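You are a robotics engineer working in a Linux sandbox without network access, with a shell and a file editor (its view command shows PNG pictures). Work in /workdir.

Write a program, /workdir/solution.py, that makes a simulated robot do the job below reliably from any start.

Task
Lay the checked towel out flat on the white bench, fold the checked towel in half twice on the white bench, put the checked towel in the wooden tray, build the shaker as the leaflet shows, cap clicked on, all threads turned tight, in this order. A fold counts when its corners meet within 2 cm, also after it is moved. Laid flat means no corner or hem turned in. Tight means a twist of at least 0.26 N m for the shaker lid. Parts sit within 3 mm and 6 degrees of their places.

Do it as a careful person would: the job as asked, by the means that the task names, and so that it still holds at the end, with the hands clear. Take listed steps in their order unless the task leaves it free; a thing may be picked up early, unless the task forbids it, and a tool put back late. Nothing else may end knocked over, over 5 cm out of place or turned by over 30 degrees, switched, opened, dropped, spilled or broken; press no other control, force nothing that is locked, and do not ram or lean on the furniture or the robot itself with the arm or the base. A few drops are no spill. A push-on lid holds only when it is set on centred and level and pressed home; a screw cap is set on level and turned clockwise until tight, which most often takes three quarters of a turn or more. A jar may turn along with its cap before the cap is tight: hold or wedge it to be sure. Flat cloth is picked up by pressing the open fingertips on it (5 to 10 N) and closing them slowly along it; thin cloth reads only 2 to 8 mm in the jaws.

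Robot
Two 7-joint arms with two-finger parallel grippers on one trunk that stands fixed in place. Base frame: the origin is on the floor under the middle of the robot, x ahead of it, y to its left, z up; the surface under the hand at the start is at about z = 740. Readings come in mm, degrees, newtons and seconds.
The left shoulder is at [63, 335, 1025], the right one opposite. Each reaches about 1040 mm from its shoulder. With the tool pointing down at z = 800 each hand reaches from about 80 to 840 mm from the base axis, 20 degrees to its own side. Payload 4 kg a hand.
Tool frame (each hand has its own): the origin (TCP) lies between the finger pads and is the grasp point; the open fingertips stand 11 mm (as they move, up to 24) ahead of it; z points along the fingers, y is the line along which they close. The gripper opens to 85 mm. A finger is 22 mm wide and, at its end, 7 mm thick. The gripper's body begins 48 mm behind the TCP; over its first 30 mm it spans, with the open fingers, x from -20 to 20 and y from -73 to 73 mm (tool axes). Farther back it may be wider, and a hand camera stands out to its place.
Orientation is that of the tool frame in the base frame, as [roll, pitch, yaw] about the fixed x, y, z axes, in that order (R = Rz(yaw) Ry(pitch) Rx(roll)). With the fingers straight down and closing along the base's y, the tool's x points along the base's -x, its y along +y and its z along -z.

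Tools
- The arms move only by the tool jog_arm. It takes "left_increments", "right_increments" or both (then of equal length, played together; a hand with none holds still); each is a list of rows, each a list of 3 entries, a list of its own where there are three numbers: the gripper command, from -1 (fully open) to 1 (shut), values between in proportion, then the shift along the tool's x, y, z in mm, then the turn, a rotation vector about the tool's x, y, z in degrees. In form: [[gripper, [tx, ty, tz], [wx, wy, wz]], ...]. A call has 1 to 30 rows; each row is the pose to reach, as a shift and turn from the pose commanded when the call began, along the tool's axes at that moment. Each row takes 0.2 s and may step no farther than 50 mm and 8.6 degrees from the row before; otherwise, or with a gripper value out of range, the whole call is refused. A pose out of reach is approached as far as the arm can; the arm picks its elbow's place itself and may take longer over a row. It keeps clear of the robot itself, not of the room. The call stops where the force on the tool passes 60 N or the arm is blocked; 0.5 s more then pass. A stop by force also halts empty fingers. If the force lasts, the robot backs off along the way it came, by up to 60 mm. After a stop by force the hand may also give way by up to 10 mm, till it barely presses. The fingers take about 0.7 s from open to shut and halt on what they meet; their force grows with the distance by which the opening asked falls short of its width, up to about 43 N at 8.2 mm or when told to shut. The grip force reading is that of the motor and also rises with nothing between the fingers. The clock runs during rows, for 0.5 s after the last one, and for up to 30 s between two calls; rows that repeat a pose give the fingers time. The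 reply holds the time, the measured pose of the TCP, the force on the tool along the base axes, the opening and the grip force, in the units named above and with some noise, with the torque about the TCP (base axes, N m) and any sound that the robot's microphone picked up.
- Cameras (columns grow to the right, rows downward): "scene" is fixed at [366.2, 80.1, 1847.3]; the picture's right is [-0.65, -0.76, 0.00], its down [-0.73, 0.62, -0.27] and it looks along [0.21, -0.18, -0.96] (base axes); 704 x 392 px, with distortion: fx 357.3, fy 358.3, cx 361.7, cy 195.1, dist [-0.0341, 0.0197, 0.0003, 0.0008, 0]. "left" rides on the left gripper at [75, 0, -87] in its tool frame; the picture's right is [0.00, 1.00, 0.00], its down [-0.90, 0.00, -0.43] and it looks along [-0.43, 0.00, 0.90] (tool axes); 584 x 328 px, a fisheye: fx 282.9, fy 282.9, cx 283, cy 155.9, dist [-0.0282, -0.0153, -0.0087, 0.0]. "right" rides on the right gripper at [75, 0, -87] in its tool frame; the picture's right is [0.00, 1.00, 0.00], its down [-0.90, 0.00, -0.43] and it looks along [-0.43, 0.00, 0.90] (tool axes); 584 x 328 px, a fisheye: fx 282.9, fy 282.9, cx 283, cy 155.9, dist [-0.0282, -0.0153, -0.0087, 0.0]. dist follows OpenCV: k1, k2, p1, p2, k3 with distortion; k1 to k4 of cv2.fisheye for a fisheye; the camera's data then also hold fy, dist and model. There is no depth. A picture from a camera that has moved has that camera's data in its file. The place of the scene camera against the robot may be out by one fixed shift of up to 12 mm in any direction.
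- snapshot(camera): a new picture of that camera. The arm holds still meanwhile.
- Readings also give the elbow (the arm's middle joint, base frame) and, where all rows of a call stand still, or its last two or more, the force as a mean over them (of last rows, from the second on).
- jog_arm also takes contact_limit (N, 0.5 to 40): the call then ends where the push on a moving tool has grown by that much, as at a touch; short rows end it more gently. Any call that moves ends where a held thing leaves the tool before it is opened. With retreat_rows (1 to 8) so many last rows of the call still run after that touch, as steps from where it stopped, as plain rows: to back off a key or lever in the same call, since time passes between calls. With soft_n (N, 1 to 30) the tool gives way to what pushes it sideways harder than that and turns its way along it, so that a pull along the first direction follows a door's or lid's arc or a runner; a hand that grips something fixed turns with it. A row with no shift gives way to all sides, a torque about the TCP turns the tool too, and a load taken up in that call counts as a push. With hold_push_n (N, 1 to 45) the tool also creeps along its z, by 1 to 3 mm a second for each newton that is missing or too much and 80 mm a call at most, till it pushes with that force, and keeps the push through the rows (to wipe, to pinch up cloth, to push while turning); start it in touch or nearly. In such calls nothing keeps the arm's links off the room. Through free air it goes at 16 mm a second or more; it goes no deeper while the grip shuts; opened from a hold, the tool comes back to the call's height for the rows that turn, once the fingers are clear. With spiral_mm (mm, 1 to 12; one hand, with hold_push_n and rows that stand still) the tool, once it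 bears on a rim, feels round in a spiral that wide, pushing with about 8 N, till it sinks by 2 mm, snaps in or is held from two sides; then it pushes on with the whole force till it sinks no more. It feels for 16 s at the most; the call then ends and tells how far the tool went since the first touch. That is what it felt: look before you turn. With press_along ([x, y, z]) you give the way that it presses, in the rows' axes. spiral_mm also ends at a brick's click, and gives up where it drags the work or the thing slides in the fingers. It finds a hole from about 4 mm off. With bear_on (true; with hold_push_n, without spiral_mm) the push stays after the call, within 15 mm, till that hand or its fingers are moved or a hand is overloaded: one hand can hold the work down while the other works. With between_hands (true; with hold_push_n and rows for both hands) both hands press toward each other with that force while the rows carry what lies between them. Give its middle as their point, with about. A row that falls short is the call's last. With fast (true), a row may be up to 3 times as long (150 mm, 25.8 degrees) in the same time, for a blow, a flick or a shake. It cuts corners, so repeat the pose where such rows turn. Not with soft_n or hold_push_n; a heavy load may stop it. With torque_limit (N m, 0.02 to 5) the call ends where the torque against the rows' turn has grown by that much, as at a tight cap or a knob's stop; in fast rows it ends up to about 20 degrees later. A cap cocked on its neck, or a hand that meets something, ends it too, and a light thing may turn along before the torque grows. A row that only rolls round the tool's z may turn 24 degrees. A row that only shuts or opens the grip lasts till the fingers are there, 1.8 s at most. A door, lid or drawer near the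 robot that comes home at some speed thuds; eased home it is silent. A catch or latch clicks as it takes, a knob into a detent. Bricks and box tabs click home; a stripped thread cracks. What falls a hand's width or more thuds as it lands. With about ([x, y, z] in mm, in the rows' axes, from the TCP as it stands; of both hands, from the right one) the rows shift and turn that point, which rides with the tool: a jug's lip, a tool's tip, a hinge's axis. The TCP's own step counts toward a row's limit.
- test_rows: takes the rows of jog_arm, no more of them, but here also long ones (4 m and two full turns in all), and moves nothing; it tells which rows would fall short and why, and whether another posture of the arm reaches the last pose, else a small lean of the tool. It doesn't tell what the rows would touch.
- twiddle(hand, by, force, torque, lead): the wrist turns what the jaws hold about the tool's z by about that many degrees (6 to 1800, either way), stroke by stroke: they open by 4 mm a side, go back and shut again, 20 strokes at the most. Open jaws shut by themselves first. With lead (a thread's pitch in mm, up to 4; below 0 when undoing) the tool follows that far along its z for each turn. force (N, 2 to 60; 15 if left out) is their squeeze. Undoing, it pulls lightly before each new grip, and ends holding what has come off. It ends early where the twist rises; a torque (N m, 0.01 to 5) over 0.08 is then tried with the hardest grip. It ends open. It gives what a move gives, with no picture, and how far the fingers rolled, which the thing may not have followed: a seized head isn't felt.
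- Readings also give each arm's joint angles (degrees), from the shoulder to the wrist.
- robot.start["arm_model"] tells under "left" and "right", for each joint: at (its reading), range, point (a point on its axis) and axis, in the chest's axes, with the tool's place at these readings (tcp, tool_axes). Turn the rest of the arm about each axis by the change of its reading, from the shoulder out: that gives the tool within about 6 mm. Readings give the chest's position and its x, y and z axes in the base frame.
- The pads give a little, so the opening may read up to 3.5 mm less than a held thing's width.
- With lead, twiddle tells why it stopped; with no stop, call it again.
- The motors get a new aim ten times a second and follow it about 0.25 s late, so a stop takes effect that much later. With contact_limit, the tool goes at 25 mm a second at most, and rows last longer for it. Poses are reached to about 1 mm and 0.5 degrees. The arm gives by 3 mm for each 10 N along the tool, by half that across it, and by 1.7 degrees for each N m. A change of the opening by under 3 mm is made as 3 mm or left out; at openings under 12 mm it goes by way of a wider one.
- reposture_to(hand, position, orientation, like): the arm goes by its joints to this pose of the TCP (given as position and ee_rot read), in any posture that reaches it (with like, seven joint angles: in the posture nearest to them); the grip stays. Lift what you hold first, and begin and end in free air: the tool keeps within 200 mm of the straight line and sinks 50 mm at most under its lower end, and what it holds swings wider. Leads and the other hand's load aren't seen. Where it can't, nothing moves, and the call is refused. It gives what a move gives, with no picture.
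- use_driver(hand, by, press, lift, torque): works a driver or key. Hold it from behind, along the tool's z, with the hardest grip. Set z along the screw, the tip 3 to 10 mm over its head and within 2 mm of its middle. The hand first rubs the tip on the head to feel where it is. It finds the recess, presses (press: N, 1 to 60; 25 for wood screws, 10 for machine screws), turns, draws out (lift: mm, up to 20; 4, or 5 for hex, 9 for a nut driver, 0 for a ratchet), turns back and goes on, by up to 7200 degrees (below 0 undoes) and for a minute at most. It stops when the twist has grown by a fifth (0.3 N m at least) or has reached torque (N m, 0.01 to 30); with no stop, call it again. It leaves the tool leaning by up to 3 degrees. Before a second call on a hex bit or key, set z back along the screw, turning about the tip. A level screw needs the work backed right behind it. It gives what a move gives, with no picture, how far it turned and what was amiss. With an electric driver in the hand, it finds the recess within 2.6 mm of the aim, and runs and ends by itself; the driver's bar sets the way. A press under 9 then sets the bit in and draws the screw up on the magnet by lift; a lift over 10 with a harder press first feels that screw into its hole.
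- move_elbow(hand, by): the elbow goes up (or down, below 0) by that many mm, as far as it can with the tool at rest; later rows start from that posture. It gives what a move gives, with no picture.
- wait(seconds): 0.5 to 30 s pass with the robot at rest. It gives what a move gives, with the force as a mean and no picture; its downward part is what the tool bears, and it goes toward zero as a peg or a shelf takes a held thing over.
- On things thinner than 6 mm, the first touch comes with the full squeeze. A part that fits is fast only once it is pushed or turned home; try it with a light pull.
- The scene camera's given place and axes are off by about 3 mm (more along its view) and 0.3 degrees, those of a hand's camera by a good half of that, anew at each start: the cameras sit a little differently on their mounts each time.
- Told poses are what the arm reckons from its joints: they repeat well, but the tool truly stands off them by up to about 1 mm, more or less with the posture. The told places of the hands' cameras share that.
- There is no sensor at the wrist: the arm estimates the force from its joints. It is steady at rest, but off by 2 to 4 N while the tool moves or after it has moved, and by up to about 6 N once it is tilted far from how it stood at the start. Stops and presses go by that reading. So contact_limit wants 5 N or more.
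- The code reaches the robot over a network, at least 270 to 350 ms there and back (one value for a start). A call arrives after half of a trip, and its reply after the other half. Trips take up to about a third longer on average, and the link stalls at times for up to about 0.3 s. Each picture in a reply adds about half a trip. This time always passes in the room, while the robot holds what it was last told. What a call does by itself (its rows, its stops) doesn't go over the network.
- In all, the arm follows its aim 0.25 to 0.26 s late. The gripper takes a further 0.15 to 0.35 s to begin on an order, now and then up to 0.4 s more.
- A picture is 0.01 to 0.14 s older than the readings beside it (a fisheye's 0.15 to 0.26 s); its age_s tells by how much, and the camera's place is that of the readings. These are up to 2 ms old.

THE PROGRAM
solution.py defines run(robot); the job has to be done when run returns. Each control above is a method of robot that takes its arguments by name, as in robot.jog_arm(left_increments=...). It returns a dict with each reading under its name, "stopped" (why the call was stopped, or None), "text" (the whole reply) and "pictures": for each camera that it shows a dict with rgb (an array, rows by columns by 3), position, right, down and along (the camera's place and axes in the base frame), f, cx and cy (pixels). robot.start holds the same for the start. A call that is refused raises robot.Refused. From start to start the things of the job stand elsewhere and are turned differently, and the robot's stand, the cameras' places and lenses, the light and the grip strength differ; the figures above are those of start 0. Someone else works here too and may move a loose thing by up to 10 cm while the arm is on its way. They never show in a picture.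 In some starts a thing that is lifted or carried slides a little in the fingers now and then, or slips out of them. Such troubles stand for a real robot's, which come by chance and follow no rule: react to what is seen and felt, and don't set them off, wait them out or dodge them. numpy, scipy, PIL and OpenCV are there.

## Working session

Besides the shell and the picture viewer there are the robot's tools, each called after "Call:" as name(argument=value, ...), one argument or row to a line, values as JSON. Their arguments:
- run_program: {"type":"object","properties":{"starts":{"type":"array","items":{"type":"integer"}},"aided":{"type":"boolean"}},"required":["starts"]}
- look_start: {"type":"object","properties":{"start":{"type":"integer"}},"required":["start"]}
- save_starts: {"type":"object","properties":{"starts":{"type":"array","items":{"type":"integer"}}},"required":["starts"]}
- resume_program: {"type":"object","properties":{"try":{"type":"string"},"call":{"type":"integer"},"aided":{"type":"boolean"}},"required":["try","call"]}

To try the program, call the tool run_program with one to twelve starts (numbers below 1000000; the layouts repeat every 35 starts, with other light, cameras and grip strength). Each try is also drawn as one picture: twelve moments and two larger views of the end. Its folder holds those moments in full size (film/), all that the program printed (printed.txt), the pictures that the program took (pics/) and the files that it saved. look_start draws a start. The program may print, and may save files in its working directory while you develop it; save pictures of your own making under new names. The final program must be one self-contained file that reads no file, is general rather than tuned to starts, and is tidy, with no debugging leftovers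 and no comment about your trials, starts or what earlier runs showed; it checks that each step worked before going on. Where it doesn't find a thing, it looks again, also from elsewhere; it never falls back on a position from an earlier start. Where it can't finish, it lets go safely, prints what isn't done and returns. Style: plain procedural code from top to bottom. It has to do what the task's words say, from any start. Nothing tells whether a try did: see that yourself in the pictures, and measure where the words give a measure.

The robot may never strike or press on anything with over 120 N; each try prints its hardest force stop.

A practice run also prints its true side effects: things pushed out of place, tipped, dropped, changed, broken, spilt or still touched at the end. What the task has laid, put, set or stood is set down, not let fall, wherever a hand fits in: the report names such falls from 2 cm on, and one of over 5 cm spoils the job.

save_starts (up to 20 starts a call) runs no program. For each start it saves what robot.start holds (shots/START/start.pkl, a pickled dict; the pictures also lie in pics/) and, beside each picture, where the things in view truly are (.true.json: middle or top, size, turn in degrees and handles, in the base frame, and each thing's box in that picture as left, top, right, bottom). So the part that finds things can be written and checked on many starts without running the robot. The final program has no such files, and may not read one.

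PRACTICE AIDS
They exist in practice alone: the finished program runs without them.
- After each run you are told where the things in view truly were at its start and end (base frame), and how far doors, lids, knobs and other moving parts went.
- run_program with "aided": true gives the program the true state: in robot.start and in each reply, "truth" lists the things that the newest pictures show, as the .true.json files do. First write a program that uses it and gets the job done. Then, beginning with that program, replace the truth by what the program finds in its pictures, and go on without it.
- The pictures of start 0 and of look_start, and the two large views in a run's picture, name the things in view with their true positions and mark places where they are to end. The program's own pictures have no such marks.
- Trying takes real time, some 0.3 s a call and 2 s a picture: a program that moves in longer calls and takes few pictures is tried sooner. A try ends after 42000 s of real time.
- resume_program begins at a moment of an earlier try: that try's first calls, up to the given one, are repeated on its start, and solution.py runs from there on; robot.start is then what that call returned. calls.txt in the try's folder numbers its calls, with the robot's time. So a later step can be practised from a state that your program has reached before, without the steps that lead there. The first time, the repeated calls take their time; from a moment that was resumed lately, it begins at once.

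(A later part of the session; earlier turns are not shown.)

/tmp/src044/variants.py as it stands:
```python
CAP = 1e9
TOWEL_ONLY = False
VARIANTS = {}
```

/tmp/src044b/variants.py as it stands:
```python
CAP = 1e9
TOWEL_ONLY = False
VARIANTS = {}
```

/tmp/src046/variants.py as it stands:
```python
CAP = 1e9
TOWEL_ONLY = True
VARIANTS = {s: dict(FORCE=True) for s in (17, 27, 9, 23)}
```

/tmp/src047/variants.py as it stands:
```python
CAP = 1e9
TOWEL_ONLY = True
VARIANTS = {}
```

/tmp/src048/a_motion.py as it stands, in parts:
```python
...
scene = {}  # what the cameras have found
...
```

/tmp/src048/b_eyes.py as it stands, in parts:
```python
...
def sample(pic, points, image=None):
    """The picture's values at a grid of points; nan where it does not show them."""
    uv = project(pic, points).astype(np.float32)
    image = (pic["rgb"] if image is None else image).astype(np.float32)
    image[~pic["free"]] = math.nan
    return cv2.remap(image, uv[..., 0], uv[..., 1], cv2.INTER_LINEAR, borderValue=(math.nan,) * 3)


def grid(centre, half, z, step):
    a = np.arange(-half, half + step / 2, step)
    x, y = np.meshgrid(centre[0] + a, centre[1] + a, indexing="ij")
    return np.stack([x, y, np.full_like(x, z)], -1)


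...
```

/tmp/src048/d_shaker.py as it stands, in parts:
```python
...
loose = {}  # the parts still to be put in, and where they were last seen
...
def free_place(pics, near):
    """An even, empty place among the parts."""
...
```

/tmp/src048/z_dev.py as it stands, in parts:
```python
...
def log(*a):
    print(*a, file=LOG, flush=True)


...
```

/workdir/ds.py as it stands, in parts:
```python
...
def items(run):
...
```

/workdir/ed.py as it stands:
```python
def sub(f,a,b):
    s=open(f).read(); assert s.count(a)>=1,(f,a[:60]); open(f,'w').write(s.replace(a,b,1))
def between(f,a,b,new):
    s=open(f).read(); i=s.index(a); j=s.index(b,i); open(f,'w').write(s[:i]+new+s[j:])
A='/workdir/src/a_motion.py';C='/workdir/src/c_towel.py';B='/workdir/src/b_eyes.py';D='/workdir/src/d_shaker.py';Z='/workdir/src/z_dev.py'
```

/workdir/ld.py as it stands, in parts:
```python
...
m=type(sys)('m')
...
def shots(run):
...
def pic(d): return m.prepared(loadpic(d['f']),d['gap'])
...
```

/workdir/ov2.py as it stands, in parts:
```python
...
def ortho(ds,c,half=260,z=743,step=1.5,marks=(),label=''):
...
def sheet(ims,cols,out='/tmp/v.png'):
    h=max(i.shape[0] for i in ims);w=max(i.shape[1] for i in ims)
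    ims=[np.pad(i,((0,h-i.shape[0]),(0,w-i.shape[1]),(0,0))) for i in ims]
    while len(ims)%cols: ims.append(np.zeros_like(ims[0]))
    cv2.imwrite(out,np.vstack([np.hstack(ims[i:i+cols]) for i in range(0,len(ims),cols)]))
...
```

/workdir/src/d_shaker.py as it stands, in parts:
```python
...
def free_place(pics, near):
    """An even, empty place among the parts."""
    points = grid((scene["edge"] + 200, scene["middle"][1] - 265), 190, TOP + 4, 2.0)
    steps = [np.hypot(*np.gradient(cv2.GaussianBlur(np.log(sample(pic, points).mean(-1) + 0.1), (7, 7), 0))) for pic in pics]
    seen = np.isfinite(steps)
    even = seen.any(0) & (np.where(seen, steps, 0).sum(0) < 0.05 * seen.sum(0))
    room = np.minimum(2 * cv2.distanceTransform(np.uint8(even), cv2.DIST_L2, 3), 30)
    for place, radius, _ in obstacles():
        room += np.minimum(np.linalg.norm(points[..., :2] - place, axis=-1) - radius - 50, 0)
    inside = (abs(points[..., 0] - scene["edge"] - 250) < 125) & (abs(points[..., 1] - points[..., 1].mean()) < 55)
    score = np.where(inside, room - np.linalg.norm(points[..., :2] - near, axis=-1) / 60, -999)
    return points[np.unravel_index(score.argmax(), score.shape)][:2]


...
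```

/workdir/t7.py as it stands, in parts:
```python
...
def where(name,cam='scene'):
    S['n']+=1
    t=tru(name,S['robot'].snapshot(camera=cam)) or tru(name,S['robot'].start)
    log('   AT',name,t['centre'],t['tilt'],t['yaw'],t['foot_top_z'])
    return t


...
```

```bash
cd /workdir; head -c 9000 runs/048_start6/log.txt; cat src/z_dev.py | head -160
```

```text
    >> variant 6 {}
    >> STEP laying the towel flat 0.0
1 t 2.7 l [430.5, 200.3, 1079.8] [-180, 0, -120] F [0.9, 0.3, -1.4] gap 85.2 0.0 q [16, 11, -4, 88, 1, 81, 100] el [140, 313, 1438] find_scene/swing 
2 snap left 85.2 
   TW  2 [[347, 43, 744], [586, -129, 743], [723, -298, 741], [488, -103, 742]] 0.57 762.0
   TR [570.0, 249.0, 746.0] -3.0
   AT bottle [653.0, -436.0, 823.0] 0 28.0 [748.0, 898.0]
   AT ball [444.0, -251.0, 759.0] 0 13.0 [740.0, 778.0]
   AT strainer [523.0, -329.0, 767.0] 0 -88.0 [748.0, 787.0]
   AT ring [524.0, -413.0, 752.0] 0 -88.0 [748.0, 756.0]
   AT lid [417.0, -468.0, 763.0] 17 53.0 [733.0, 793.0]
   AT cap [608.0, -327.0, 758.0] 0 -88.0 [748.0, 768.0]
3 t 8.0 r [519.3, -251.1, 1000.0] [-180, -25, 90] F [-1.0, 1.5, -2.0] gap 85.2 0.1 q [-7, 25, -1, 89, -26, 71, 106] el [233, -357, 1407] hover/swing 
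4 t 10.1 l [518.7, 79.0, 999.3] [180, -25, -90] F [-0.2, -1.6, -2.5] gap 85.2 0.1 q [14, 26, -2, 87, -26, 63, 86] el [242, 292, 1402] hover/glide 
4 t 10.1 r [519.5, -250.2, 1000.0] [-180, -25, 90] F [-0.6, -0.4, -2.5] gap 85.2 0.0 q [-7, 25, -1, 89, -26, 71, 106] el [233, -357, 1408] hover/glide 
5 snap left 85.2 start
   TW start 5 [[347, 43, 744], [586, -129, 743], [723, -298, 741], [488, -103, 742]] 0.57 762.0
   TR [570.0, 249.0, 746.0] -3.0
   AT bottle [653.0, -436.0, 823.0] 0 28.0 [748.0, 898.0]
   AT ball [444.0, -251.0, 759.0] 0 13.0 [740.0, 778.0]
   AT strainer [523.0, -329.0, 767.0] 0 -88.0 [748.0, 787.0]
   AT ring [524.0, -413.0, 752.0] 0 -88.0 [748.0, 756.0]
   AT lid [417.0, -468.0, 763.0] 17 53.0 [733.0, 793.0]
   AT cap [608.0, -327.0, 758.0] 0 -88.0 [748.0, 768.0]
   LF [887.0, -193.0, 873.0] -98.0 0
6 snap right 85.2 start
   TW start 6 [[347, 43, 744], [586, -129, 743], [723, -298, 741], [488, -103, 742]] 0.57 762.0
   TR [570.0, 249.0, 746.0] -3.0
   AT bottle [653.0, -436.0, 823.0] 0 28.0 [748.0, 898.0]
   AT ball [444.0, -251.0, 759.0] 0 13.0 [740.0, 778.0]
   AT strainer [523.0, -329.0, 767.0] 0 -88.0 [748.0, 787.0]
   AT ring [524.0, -413.0, 752.0] 0 -88.0 [748.0, 756.0]
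   AT lid [417.0, -468.0, 763.0] 17 53.0 [733.0, 793.0]
   AT cap [608.0, -327.0, 758.0] 0 -88.0 [748.0, 768.0]
   LF [887.0, -193.0, 873.0] -98.0 0
    >> scene [537. -97.] 329.4 [766, 808] (array([566.82302398, 250.81958358]), np.float64(-3.0))
    >> seen strainer [ 522. -332.] 1.6
    >> seen ball [ 442. -252.] 2.3
    >> seen ring [ 546. -376.] 0.6
    >> seen lid [ 774. -245.] 0.0
    >> seen cap [ 608. -330.] 1.9
    >> seen bottle None
7 t 15.7 l [518.5, 180.3, 999.9] [180, -25, -90] F [1.4, -1.4, -1.5] gap 85.2 0.1 q [2, 24, -1, 90, -27, 67, 98] el [232, 331, 1409] spread_towel/make_room 
8 t 22.1 r [489.4, -320.2, 1009.6] [-180, 0, 0] F [-0.5, 1.2, -2.4] gap 85.2 0.0 q [2, 18, 1, 91, -1, 71, 0] el [193, -332, 1424] fly/swing 
9 t 23.2 r [489.2, -320.1, 1011.0] [180, 0, 0] F [-1.6, 1.5, -1.1] gap 85.2 0.1 q [2, 18, 1, 91, 0, 71, -1] el [193, -331, 1424] survey/fly 
10 snap right 85.2 survey
   TW survey 10 [[347, 43, 744], [586, -129, 743], [723, -298, 741], [488, -103, 742]] 0.57 762.0
   TR [570.0, 249.0, 746.0] -3.0
   AT bottle [653.0, -436.0, 823.0] 0 28.0 [748.0, 898.0]
   AT ball [444.0, -251.0, 759.0] 0 13.0 [740.0, 778.0]
   AT strainer [523.0, -329.0, 767.0] 0 -88.0 [748.0, 787.0]
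   AT ring [524.0, -413.0, 752.0] 0 -88.0 [748.0, 756.0]
   AT lid [417.0, -468.0, 763.0] 17 53.0 [733.0, 793.0]
   AT cap [608.0, -327.0, 758.0] 0 -88.0 [748.0, 768.0]
11 t 26.0 r [619.5, -360.7, 1010.3] [180, -20, 0] F [0.3, -1.3, -1.0] gap 85.2 0.1 q [-3, 23, 1, 88, -3, 49, 6] el [221, -344, 1413] fly/swing 
12 t 27.3 r [619.5, -359.3, 1009.3] [180, -20, 0] F [-0.7, -1.1, -1.4] gap 85.2 0.0 q [-3, 22, 1, 88, -2, 49, 5] el [221, -344, 1413] survey/fly 
13 snap right 85.2 survey
   TW survey 13 [[347, 43, 744], [586, -129, 743], [723, -298, 741], [488, -103, 742]] 0.57 762.0
   TR [570.0, 249.0, 746.0] -3.0
   AT bottle [653.0, -436.0, 823.0] 0 28.0 [748.0, 898.0]
   AT ball [444.0, -251.0, 759.0] 0 13.0 [740.0, 778.0]
   AT strainer [523.0, -329.0, 767.0] 0 -88.0 [748.0, 787.0]
   AT ring [524.0, -413.0, 752.0] 0 -88.0 [748.0, 756.0]
   AT lid [417.0, -468.0, 763.0] 17 53.0 [733.0, 793.0]
   AT cap [608.0, -327.0, 758.0] 0 -88.0 [748.0, 768.0]
   LF [887.0, -193.0, 873.0] -98.0 0
    >> seen strainer [ 520. -331.] 1.8
    >> seen ball [ 442. -253.] 2.6
    >> seen ring [ 507. -415.] 2.7
    >> seen lid [ 415. -468.] 1.9
    >> seen cap [ 604. -328.] 2.0
    >> seen bottle (array([ 650.29102105, -438.7328218 ,  817.        ]), 0, 0)
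    >> clear ball [ 667.39624541 -308.18041642]
14 t 32.1 r [442.2, -252.5, 969.7] [180, 0, 0] F [-0.7, 1.5, -2.0] gap 85.2 0.0 q [10, 16, -1, 103, 0, 61, -12] el [173, -315, 1430] fly/swing 
15 t 33.3 r [441.8, -253.2, 930.0] [-180, 0, 0] F [0.7, 0.2, -0.7] gap 85.2 0.0 q [10, 19, -1, 107, 0, 54, -12] el [193, -311, 1423] locate/fly 
16 snap right 85.2 close ball
   TW close ball 16 [[347, 43, 744], [586, -129, 743], [723, -298, 741], [488, -103, 742]] 0.57 762.0
   TR [570.0, 249.0, 746.0] -3.0
   AT bottle [653.0, -436.0, 823.0] 0 28.0 [748.0, 898.0]
   AT ball [444.0, -251.0, 759.0] 0 13.0 [740.0, 778.0]
   AT strainer [523.0, -329.0, 767.0] 0 -88.0 [748.0, 787.0]
   AT ring [524.0, -413.0, 752.0] 0 -88.0 [748.0, 756.0]
   AT lid [417.0, -468.0, 763.0] 17 53.0 [733.0, 793.0]
   AT cap [608.0, -327.0, 758.0] 0 -88.0 [748.0, 768.0]
    >> close ball [ 441.9 -252.8] 2.3
17 t 35.4 r [442.3, -252.9, 816.7] [-180, 0, 0] F [-0.8, -0.5, -1.8] gap 60.4 0.0 q [11, 31, -1, 115, 1, 34, -12] el [272, -296, 1387] make_room/grasp 
18 t 41.5 r [442.6, -252.4, 760.8] [180, 0, 0] F [-0.5, 0.2, -0.3] gap 60.4 0.2 q [11, 38, 0, 117, 1, 24, -12] el [316, -285, 1356] grasp/sink stopped in row 26 (right hand): the force on the tool changed by as much as was asked; the commanded pose now lies on the row's line, as far along as the tool got
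    >> touch ball 0 True 742.3
19 t 42.7 r [441.4, -253.7, 769.4] [-180, 0, 0] F [-0.5, 0.0, -2.6] gap 60.4 0.1 q [11, 37, -1, 117, 1, 26, -12] el [309, -289, 1362] make_room/grasp 
20 t 44.9 r [441.3, -253.6, 769.4] [180, 0, 0] F [-1.5, 0.0, -2.4] gap 37.6 36.9 q [11, 37, -1, 117, 1, 26, -12] el [309, -289, 1361] grasp/jaws 
    >> got ball 37.6
21 t 48.8 r [666.7, -307.3, 788.1] [180, 0, 0] F [0.5, -0.6, -1.3] gap 37.6 37.1 q [2, 55, 0, 68, 0, 58, -2] el [404, -324, 1267] set_down/bring 
22 t 51.9 r [668.5, -307.6, 769.1] [-180, 0, 0] F [-0.5, 1.0, -0.9] gap 37.6 36.6 q [2, 56, 0, 68, 0, 55, -2] el [410, -324, 1258] set_down/sink stopped in row 11 (right hand): the force on the tool changed by as much as was asked; the commanded pose now lies on the row's line, as far along as the tool got
23 t 53.6 r [666.8, -307.1, 768.8] [-180, 0, 0] F [-1.3, 1.1, -1.6] gap 60.4 0.0 q [2, 56, 0, 69, 0, 55, -2] el [410, -324, 1259] set_down/jaws 
    !! heard: thud, thud, thud
24 t 55.6 r [667.0, -308.1, 930.4] [-180, 0, 0] F [-1.0, 0.2, -1.4] gap 60.4 0.0 q [2, 46, 0, 58, 0, 76, -2] el [363, -326, 1316] set_down/rise 
25 t 57.0 r [667.4, -307.9, 970.2] [-180, 0, 0] F [-1.4, -0.1, -0.8] gap 60.4 0.3 q [2, 45, 0, 53, 0, 82, -2] el [357, -326, 1322] make_room/rise 
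    >> nudge -47
    >> leaflet {'left': np.float64(-14.0), 'right': np.float64(10.810064500464478)}
26 t 63.6 r [536.9, -262.6, 1000.0] [-180, -25, 90] F [-0.8, 1.0, -1.0] gap 60.4 0.1 q [-8, 27, -1, 85, -26, 73, 106] el [248, -362, 1400] hover/swing 
27 t 65.2 l [536.3, 67.5, 999.8] [180, -25, -90] F [3.2, -0.2, -3.2] gap 85.2 0.1 q [13, 29, -3, 82, -25, 64, 84] el [258, 289, 1394] hover/glide 
27 t 65.2 r [537.0, -261.4, 1000.1] [-180, -25, 90] F [-0.7, 0.2, -1.4] gap 85.2 0.0 q [-8, 27, -1, 85, -26, 73, 106] el [248, -362, 1400] hover/glide 
28 snap left 85.2 close ball
   TW close ball 28 [[347, 43, 744], [586, -129, 743], [723, -298, 741], [488, -103, 742]] 0.57 762.0
   TR [570.0, 249.0, 746.0] -3.0
   AT bottle [651.0, -435.0, 823.0] 0 28.0 [748.0, 898.0]
   AT ball [674.0, -307.0, 759.0] 13 13.0 [735.0, 783.0]
   AT strainer [520.0, -330.0, 767.0] 0 -88.0 [748.0, 787.0]
   AT ring [522.0, -414.0, 752.0] 0 -88.0 [748.0, 756.0]
   AT lid [191.0, -250.0, 19.0] 0 87.0 [0.0, 38.0]
   AT cap [605.0, -327.0, 758.0] 0 -88.0 [748.0, 768.0]
   LF [887.0, -193.0, 873.0] -98.0 0
29 snap right 85.2 close ball
   TW close ball 29 [[347, 43, 744], [586, -129, 743], [723, -298, 741], [488, -103, 742]] 0.57 762.0
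   TR [570.0, 249.0, 746.0] -3.0
   AT bottle [651.0, -435.0, 823.0] 0 28.0 [748.0, 898.0]
   AT ball [674.0, -307.0, 759.0] 13 13.0 [735.0, 783.0]
   AT strainer [520.0, -330.0, 767.0] 0 -88.0 [748.0, 787.0]
   AT ring [522.0, -414.0, 752.0] 0 -88.0 [748.0, 756.0]
   AT cap [605.0, -327.0, 758.0] 0 -88.0 [748.0, 768.0]
   LF [887.0, -193.0, 873.0] -98.0 0
    >> foot [764, 806]
    >> tilts {'left': 0, 'right': 0}
30 t 68.6 l [584.6, 29.5, 820.5] [180, 0, -90] F [1.6, 0.1, -1.3] gap 50.3 0.1 q [34, 52, 9, 68, -8, 61, 66] el [338, 150, 1284] pinch/glide 
30 t 68.6 r [619.5, -257.2, 820.0] [180, 0, 90] F [-1.8, 0.9, -0.7]

import time, traceback
LOG = open("log.txt", "w")
DEV = dict(n=0, pics=0, tag="", t0=time.time())
SHORT = {"wire mixing ball": "ball", "strainer": "strainer", "carry ring": "ring", "shaker lid": "lid", "spout cap": "cap", "shaker bottle": "bottle"}


class Cap(BaseException):
    pass


def log(*a):
    print(*a, file=LOG, flush=True)


def log_reply(control, arguments, reply):
    DEV["n"] += 1
    if reply["t"] > CAP:
        raise Cap()
    who = [f.name for f in traceback.extract_stack()[:-2] if f.name not in ("play", "move", "call")][-2:]
    for h in HANDS:
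        if arguments.get("hand") == h or h + "_increments" in arguments:
            log(DEV["n"], "t", reply["t"], h[0], reply[h + "_position"], [round(v) for v in reply[h + "_ee_rot"]], "F", reply[h + "_force"], "gap", reply[h + "_finger_gap"], reply[h + "_finger_force"], "q", [round(v) for v in reply[h + "_joint angles"]], "el", [round(v) for v in reply[h + "_elbow"]], "/".join(who), reply["stopped"] or "")
    for text in reply["text"].split("\n"):
        if text and not text.startswith(("t:", "left_", "right_", "chest", "left joints allow", "right joints allow", "hardest", "stops so far", "stopped")):
            log("    !!", text)


def mark(tag):
    DEV["tag"] = tag


def log_snap(hand, reply):
    DEV["n"] += 1
    log(DEV["n"], "snap", hand, gap(hand), DEV["tag"])
    for t in reply.get("truth", []):
        if t["name"] == "checked towel":
            log("   TW", DEV["tag"], DEV["n"], [[int(a) for a in c] for c in t["own_corners"]], t["lies_open"], t["top_z"])
        elif t["name"] in SHORT:
            log("   AT", SHORT[t["name"]], t["centre"], t["tilt"], t["yaw"], t["foot_top_z"])
        elif t["name"] == "shaker leaflet":
            log("   LF", t["centre"], t["yaw"], t["tilt"])
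        elif t["name"] == "linen tray":
            log("   TR", t["top"], t["yaw"] + 90)


def tw(tag, hand):
    mark(tag)
    snap(hand)
    mark("")


def which(robot):
    st = robot.start
    v = np.array(st["left_position"][:2] + st["right_position"][:2] + list(st["pictures"]["scene"]["position"]) + list(st["pictures"]["right"]["position"]) + list(st["pictures"]["left"]["position"]))
    s = min(TAB, key=lambda s: np.linalg.norm(np.array(TAB[s]) - v))
    return s if np.linalg.norm(np.array(TAB[s]) - v) < 2 else None


def dump_towel():
    p = np.array([scene["edge"] + 200, scene["middle"][1] - 280, 1000])
    rise(); swing("right", p, lean("right", p, 0))
    p = np.r_[scene["middle"] + [0, 100], 1000]
    move("left", np.r_[max(pos("left")[0], 380), pos("left")[1], 960]); swing("left", p, lean("left", p, -90)); jaws("left", 85)
    outline = towel_outline([snap("left")], scene["middle"], 330)
    if outline is not None and outline.mean(0)[1] < tray_rim(0, 500):
        c = outline[np.linalg.norm(outline - outline.mean(0), axis=1).argmin()]
        pinch({"left": (c, -90)}, 60)
        sweep({"left": np.r_[c, 1130]}, 9)
        sweep({"left": np.r_[scene["tray"][0] + [0, 60], 1130]}, 9)
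        sweep({"left": np.r_[scene["tray"][0] + [0, 40], 830]}, 8)
        let_go(["left"], 50, 160)


def trials(name, offsets):
    grip = None
    for off in offsets:
        if grip is None:
            grip = grasp(name)
            if not bring(name, grip, scene["work"]):
                grip = None
                continue
        work = scene["work"]
        scene["work"] = work + off
        ok = seat(name, grip)
        scene["work"] = work
        log("    >> TRIAL", name, off, ok)
        if ok:
            z = TOP + SEATS[name][0] + grip[2] + 0.3
            play({"right": [(np.r_[work + grip[:2], z], rot("right"), 72)] * 4 + [(np.r_[work + grip[:2], z], rot("right"), 0)] * 5})
            if off is offsets[-1]:
                jaws("right", 72); rise(); del loose[name]
                return
            move("right", pos("right") + 45 * UP, step=10)
        else:
            rise(TOP + 190 + grip[2])
            set_down(name, grip, side_place())
            grip = None


def trial_run(v):
    stand_bottle()
    fit("strainer", set_on)
    true_up_camera()
    for name in ("ring", "lid"):
        if v.get(name):
            trials(name, v[name])


def cap_trial():
    stand_bottle()
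    for k in range(CAPS):
        grip = grasp("cap")
        log("    >> TILT", scene["tilt"])
        tip_over(grip)
    locate("cap")


FORCE = UNROLL = False


def dev_run(steps):
    s = which(now["robot"])
    v = VARIANTS.get(s, {})
    globals().update(v)
    log("    >> variant", s, v)
    try:
        try:
            if v.get("SKIP"):
                make_room(find_scene())
                raise Trouble("skipped")
            for name, step in steps[:4]:
                log("    >> STEP", name, now["reply"]["t"])
                step()
        except Trouble as e:
            log("    !! TROUBLE", e, [f.name for f in traceback.extract_tb(e.__traceback__)])
            print("TROUBLE", e)
            if not v.get("SKIP"):
                tw("trouble", "left"); snap("right")
                let_go_safely()
            if not TOWEL_ONLY:
                dump_towel()
        if not TOWEL_ONLY:
            log("    >> STEP shaker", now["reply"]["t"])
            cap_trial() if v.get("CAPS") else trial_run(v) if v.get("ring") or v.get("lid") else build_shaker()
        log("    >> STEP end", now["reply"]["t"])
    except Cap:
        log("    !! CAP")
    except Exception as e:
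        log("    !! EXC", traceback.format_exc())
        print("EXC", traceback.format_exc().split("\n")[-2][:100])
        let_go_safely()
```

```bash
cd /workdir; cat /tmp/g1.py; python3 /tmp/g1.py 48 "6:survey:0,6:survey:1,6:close ball:0,6:start:1" 2; ls runs/048_start6 runs/048_start6/film | head -40
```

```text
import sys;sys.path.insert(0,'/workdir')
from ov2 import *
n=int(sys.argv[1]);ims=[]
for spec in sys.argv[2].split(','):
    s,tag,k=spec.split(':')
    r=[r for r in runs(n) if st(r)==int(s)][0]
    d=[d for d in shots(r) if d['tag']==tag][int(k)]
    im=cv2.imread(d['f']);cv2.putText(im,spec,(2,14),0,.5,(255,0,255),1);ims.append(im)
sheet(ims,int(sys.argv[3]))
runs/048_start6:
calls.txt
film
film.png
log.txt
pics
printed.txt
solution.py

runs/048_start6/film:
00_0s.png
01_22s.png
02_41s.png
03_64s.png
04_83s.png
05_100s.png
06_131s.png
07_163s.png
08_200s.png
09_235s.png
10_286s.png
11_329s.png
```

View /tmp/v.png

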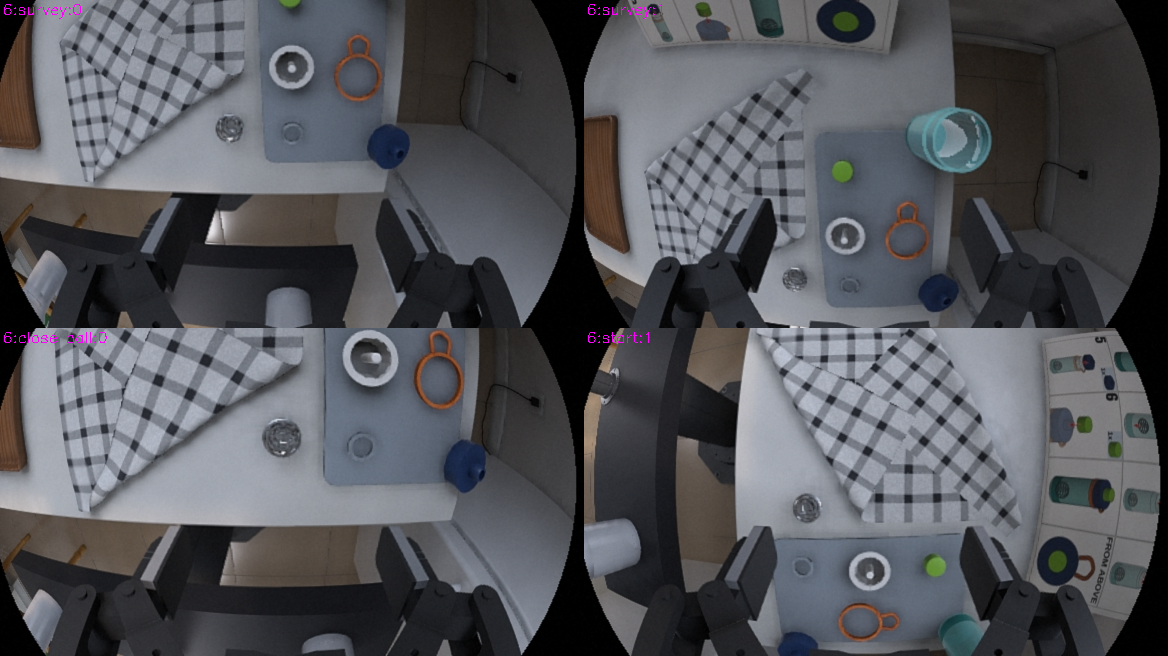

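```bash
cd /workdir; python3 - <<'E'
import json,glob
f=glob.glob('shots/6/pics/*scene.true.json') or glob.glob('shots/6/*/*.true.json') or glob.glob('shots/6/*.true.json')
print(f)
for t in json.load(open(f[0])): print({k:v for k,v in t.items() if k not in('box',)})
E
python3 /tmp/g1.py 48 "6:close ball:1,6:close ball:2" 2; cat runs/048_start6/printed.txt | tail -20
```

```text
['shots/6/pics/000_scene.true.json']Traceback (most recent call last):
  File "<stdin>", line 4, in <module>
AttributeError: 'str' object has no attribute 'items'
```

View /tmp/v.png

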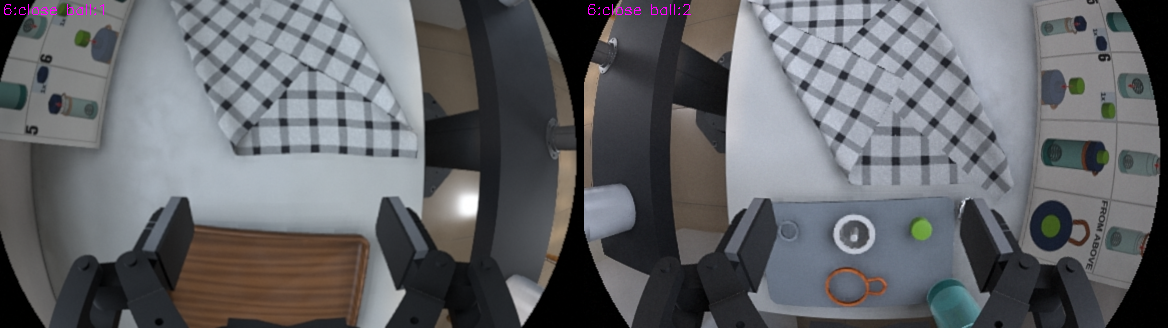

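```bash
cd /workdir; cat ov2.py | head -70; cat build.py; cat src/variants.py
```

```text
from ld import *
def ortho(ds,c,half=260,z=743,step=1.5,marks=(),label=''):
    pts=m.grid(c,half,z,step);ims=[];ws=[]
    for d in ds:
        p=pic(d);im=m.sample(p,pts);dist=np.linalg.norm(pts[...,:2]-p['position'][:2],axis=-1)
        ims.append(np.nan_to_num(im));ws.append(np.isfinite(im).all(-1)/(1+(dist/100)**8))
    ws=np.array(ws)+1e-12;im=(np.array(ims)*ws[...,None]).sum(0)/ws.sum(0)[...,None]
    im=np.ascontiguousarray(np.uint8(np.clip(im*220,0,255))[::-1,::-1,::-1]);n=im.shape[0]
    px=lambda q:(int(round(n-1-(q[1]-c[1]+half)/step)),int(round(n-1-(q[0]-c[0]+half)/step)))
    d=ds[-1]
    if 'T' in d:
        for q,t in zip(d['T'],'ABCD'): cv2.circle(im,px(q),3,(0,0,255),-1);cv2.putText(im,t,px(q),0,0.45,(0,0,255),1)
    for q,col in marks: cv2.drawMarker(im,px(q),col,cv2.MARKER_CROSS,8,1)
    cv2.putText(im,label,(2,12),0,0.45,(255,0,255),1)
    return im
def sheet(ims,cols,out='/tmp/v.png'):
    h=max(i.shape[0] for i in ims);w=max(i.shape[1] for i in ims)
    ims=[np.pad(i,((0,h-i.shape[0]),(0,w-i.shape[1]),(0,0))) for i in ims]
    while len(ims)%cols: ims.append(np.zeros_like(ims[0]))
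    cv2.imwrite(out,np.vstack([np.hstack(ims[i:i+cols]) for i in range(0,len(ims),cols)]))
def runs(n): return sorted(glob.glob(f'/workdir/runs/{n:03d}_start*'),key=lambda r:int(r.split('start')[-1]))
def st(r): return int(r.split('start')[-1])
def bench(r): return np.array(truth(st(r)%35)['white bench']['top'][:2])
def pairs(r,tags):
    S=shots(r);return [(a,b) for a,b in zip(S,S[1:]) if a['tag']==b['tag'] and a['tag'] in tags and a['cam']=='left' and b['cam']=='right' and b['n']==a['n']+1]
def oldpair(r,tag):
    import ds
    I=ds.items(r);k=[i for i,d in enumerate(I) if d['tag']==tag]
    return (I[k[0]-1],I[k[0]]) if k else None
import sys,re
src=''.join(open('/workdir/src/'+f).read() for f in('a_motion.py','b_eyes.py','c_towel.py','d_shaker.py'))
if sys.argv[1]=='dev':
    src+=open('/workdir/src/z_dev.py').read()+'\n\n'+open('/workdir/which.py').readline()+open('/workdir/src/variants.py').read()
else:
    src=''.join(l for l in src.splitlines(True) if not l.rstrip().endswith('#dev'))
open(sys.argv[2] if len(sys.argv)>2 else '/workdir/solution.py','w').write(src)
CAP = 1e9
TOWEL_ONLY = True
VARIANTS = {s: dict(UNROLL=True) for s in (1, 9, 20)}
```

```bash
cd /workdir; cat ld.py; cat > /tmp/fp.py <<'E'
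import sys;sys.path.insert(0,'/workdir')
from ov2 import *
r='/workdir/runs/048_start6'
S=[d for d in shots(r) if d['tag']=='survey'][:2]
pics=[pic(d) for d in S]
m.scene.update(edge=329.4,middle=np.array([537,-97.]),bottle=(np.array([650,-438,817.]),0,0))
m.loose.update(strainer=np.array([520,-331.]),ball=np.array([442,-253.]),ring=np.array([507,-415.]),lid=np.array([415,-468.]),cap=np.array([604,-328.]))
points = m.grid((m.scene["edge"] + 200, m.scene["middle"][1] - 265), 230, m.TOP + 4, 2.0)
steps = [np.hypot(*np.gradient(cv2.GaussianBlur(np.log(m.sample(p, points).mean(-1) + 0.1), (7, 7), 0))) for p in pics]
seen = np.isfinite(steps)
even = seen.any(0) & (np.where(seen, steps, 0).sum(0) < 0.05 * seen.sum(0))
f=lambda a: cv2.resize(np.ascontiguousarray(np.uint8(np.clip(np.nan_to_num(a),0,1)*255)[::-1,::-1]),None,fx=2,fy=2)
g=lambda a: cv2.cvtColor(f(a),cv2.COLOR_GRAY2BGR)
sheet([f(m.sample(pics[0],points))[...,::-1],f(m.sample(pics[1],points))[...,::-1],g(even*1.0),g(steps[0]*10),g(steps[1]*10)],3)
E
python3 /tmp/fp.py
```

```text
import sys,os,importlib.util,glob,re,json,warnings,numpy as np,cv2
sys.path.insert(0,'/workdir');warnings.simplefilter('ignore')
from lib0 import loadpic,truth
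from mont import mont
m=type(sys)('m')
exec(''.join(open('/workdir/src/'+f).read() for f in('a_motion.py','b_eyes.py','c_towel.py','d_shaker.py')),m.__dict__)
m.log=lambda *a:None;m.mark=lambda t:None
def shots(run):
    fs=sorted(glob.glob(run+'/pics/*.png'))[3:];out=[]
    for l in open(run+'/log.txt'):
        k=re.match(r'(\d+) snap (\w+) (\S+) (.*)',l)
        if k:
            if len(out)>=len(fs): break
            out.append(dict(f=fs[len(out)],n=int(k[1]),cam=k[2],gap=float(k[3]),tag=k[4].strip(),at={},run=run))
        k=re.match(r'\s+TW .* (\[\[.*\]\]) (\S+) (\S+)',l)
        if k: out[-1].update(T=np.array(json.loads(k[1])),open=float(k[2]),top=float(k[3]))
        k=re.match(r'\s+AT (\w+) (\[.*?\]) (\S+) (\S+) (\[.*?\])',l)
        if k: out[-1]['at'][k[1]]=(np.array(json.loads(k[2])),float(k[3]),float(k[4]),json.loads(k[5]))
        k=re.match(r'\s+TR (\[.*?\]) (\S+)',l)
        if k: out[-1]['tray']=(np.array(json.loads(k[1])),float(k[2]))
    return out
def pic(d): return m.prepared(loadpic(d['f']),d['gap'])
def tagged(run,tag): return [d for d in shots(run) if d['tag']==tag]
```

View /tmp/v.png

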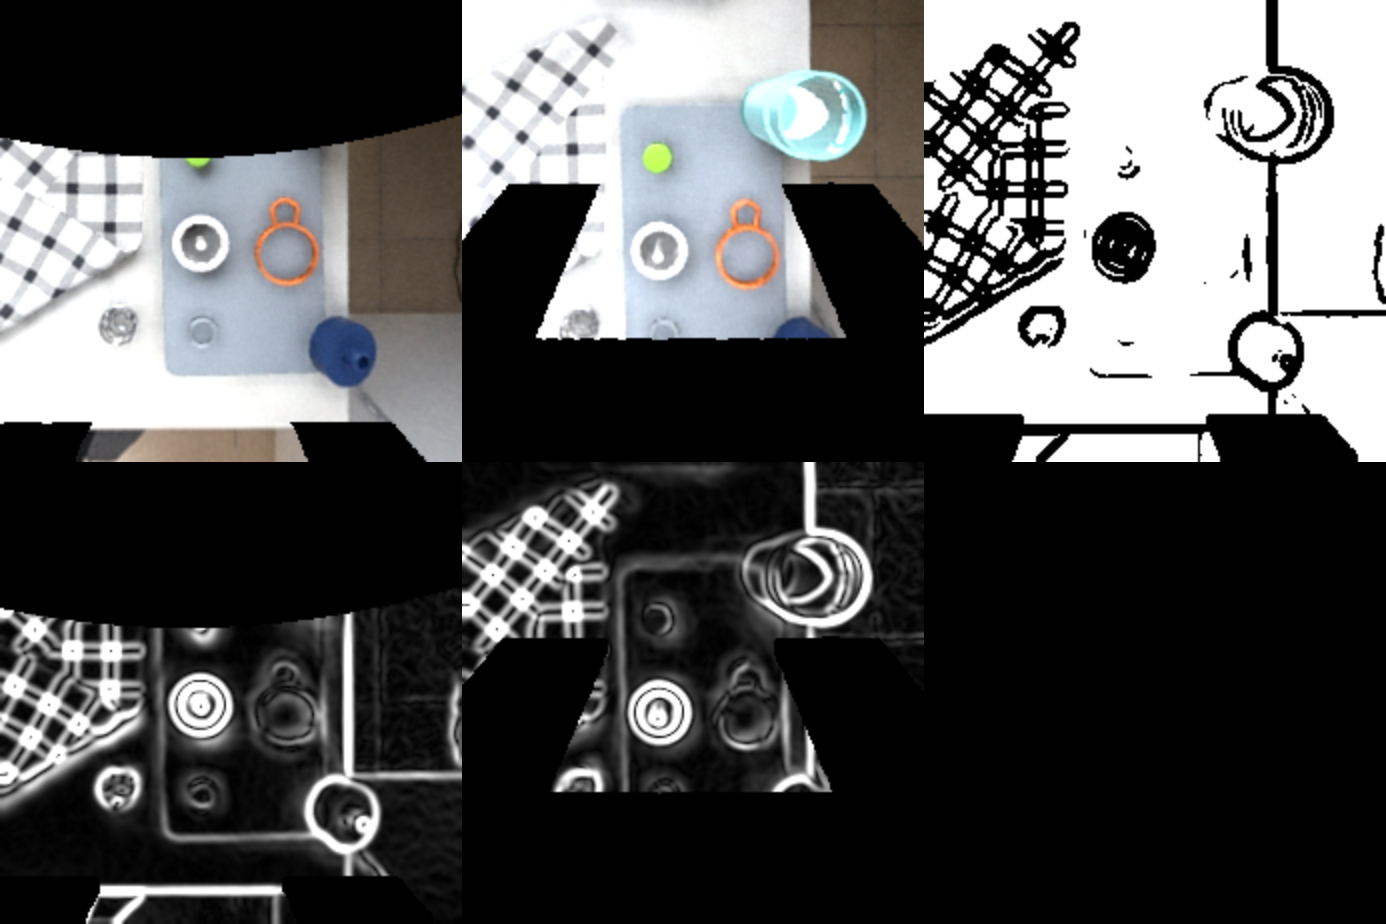

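```bash
cd /workdir; python3 - <<'E'
import sys;sys.path.insert(0,'/workdir')
from ed import *
sub(D,"np.log(sample(pic, points).mean(-1) + 0.1), (7, 7), 0))) for pic in pics]","np.log(sample(pic, points)[..., 0] + 0.1), (7, 7), 0))) for pic in pics]")
sub(D,"< 0.05 * seen.sum(0))","< 0.025 * seen.sum(0))")
E
cat > /tmp/fp.py <<'E'
import sys;sys.path.insert(0,'/workdir')
from ov2 import *
ims=[]
for r in sorted(glob.glob('/workdir/runs/04[0-9]_start*')):
    if not os.path.exists(r+'/log.txt') or not glob.glob(r+'/pics/*.png'): continue
    L=open(r+'/log.txt').read()
    if '>> clear' not in L: continue
    S=[d for d in shots(r) if d['tag']=='survey'][:2]
    pics=[pic(d) for d in S]
    k=re.search(r'>> scene \[\s*(\S+)\s+(\S+)\s*\] (\S+)',L)
    m.scene.update(edge=float(k[3]),middle=np.array([float(k[1]),float(k[2])]))
    at={}
    for d in shots(r)[:5]: at.update(d['at'])
    m.scene['bottle']=(at['bottle'][0],at['bottle'][1],0)
    m.loose.update({n:at[n][0][:2] for n in m.PARTS})
    name=re.search(r'>> clear (\w+) \[\s*(\S+)\s+(\S+)\s*\]',L)
    new=m.free_place(pics,m.loose[name[1]])
    c=(m.scene["edge"] + 200, m.scene["middle"][1] - 265)
    im=ortho(S,c,230,744,1.3,[((float(name[2]),float(name[3])),(0,0,255)),(new,(0,160,0))],r.split('/')[-1]+name[1])
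    points = m.grid(c, 230, m.TOP + 4, 2.0)
    steps = [np.hypot(*np.gradient(cv2.GaussianBlur(np.log(m.sample(p, points)[...,0] + 0.1), (7, 7), 0))) for p in pics]
    seen = np.isfinite(steps)
    even = seen.any(0) & (np.where(seen, steps, 0).sum(0) < 0.025 * seen.sum(0))
    e=cv2.resize(np.uint8(~even)[::-1,::-1].copy(),im.shape[:2])>0
    im[e]=im[e]//2
    ims.append(im)
sheet(ims[-12:],4)
E
python3 /tmp/fp.py
```

```text
(no output)
```

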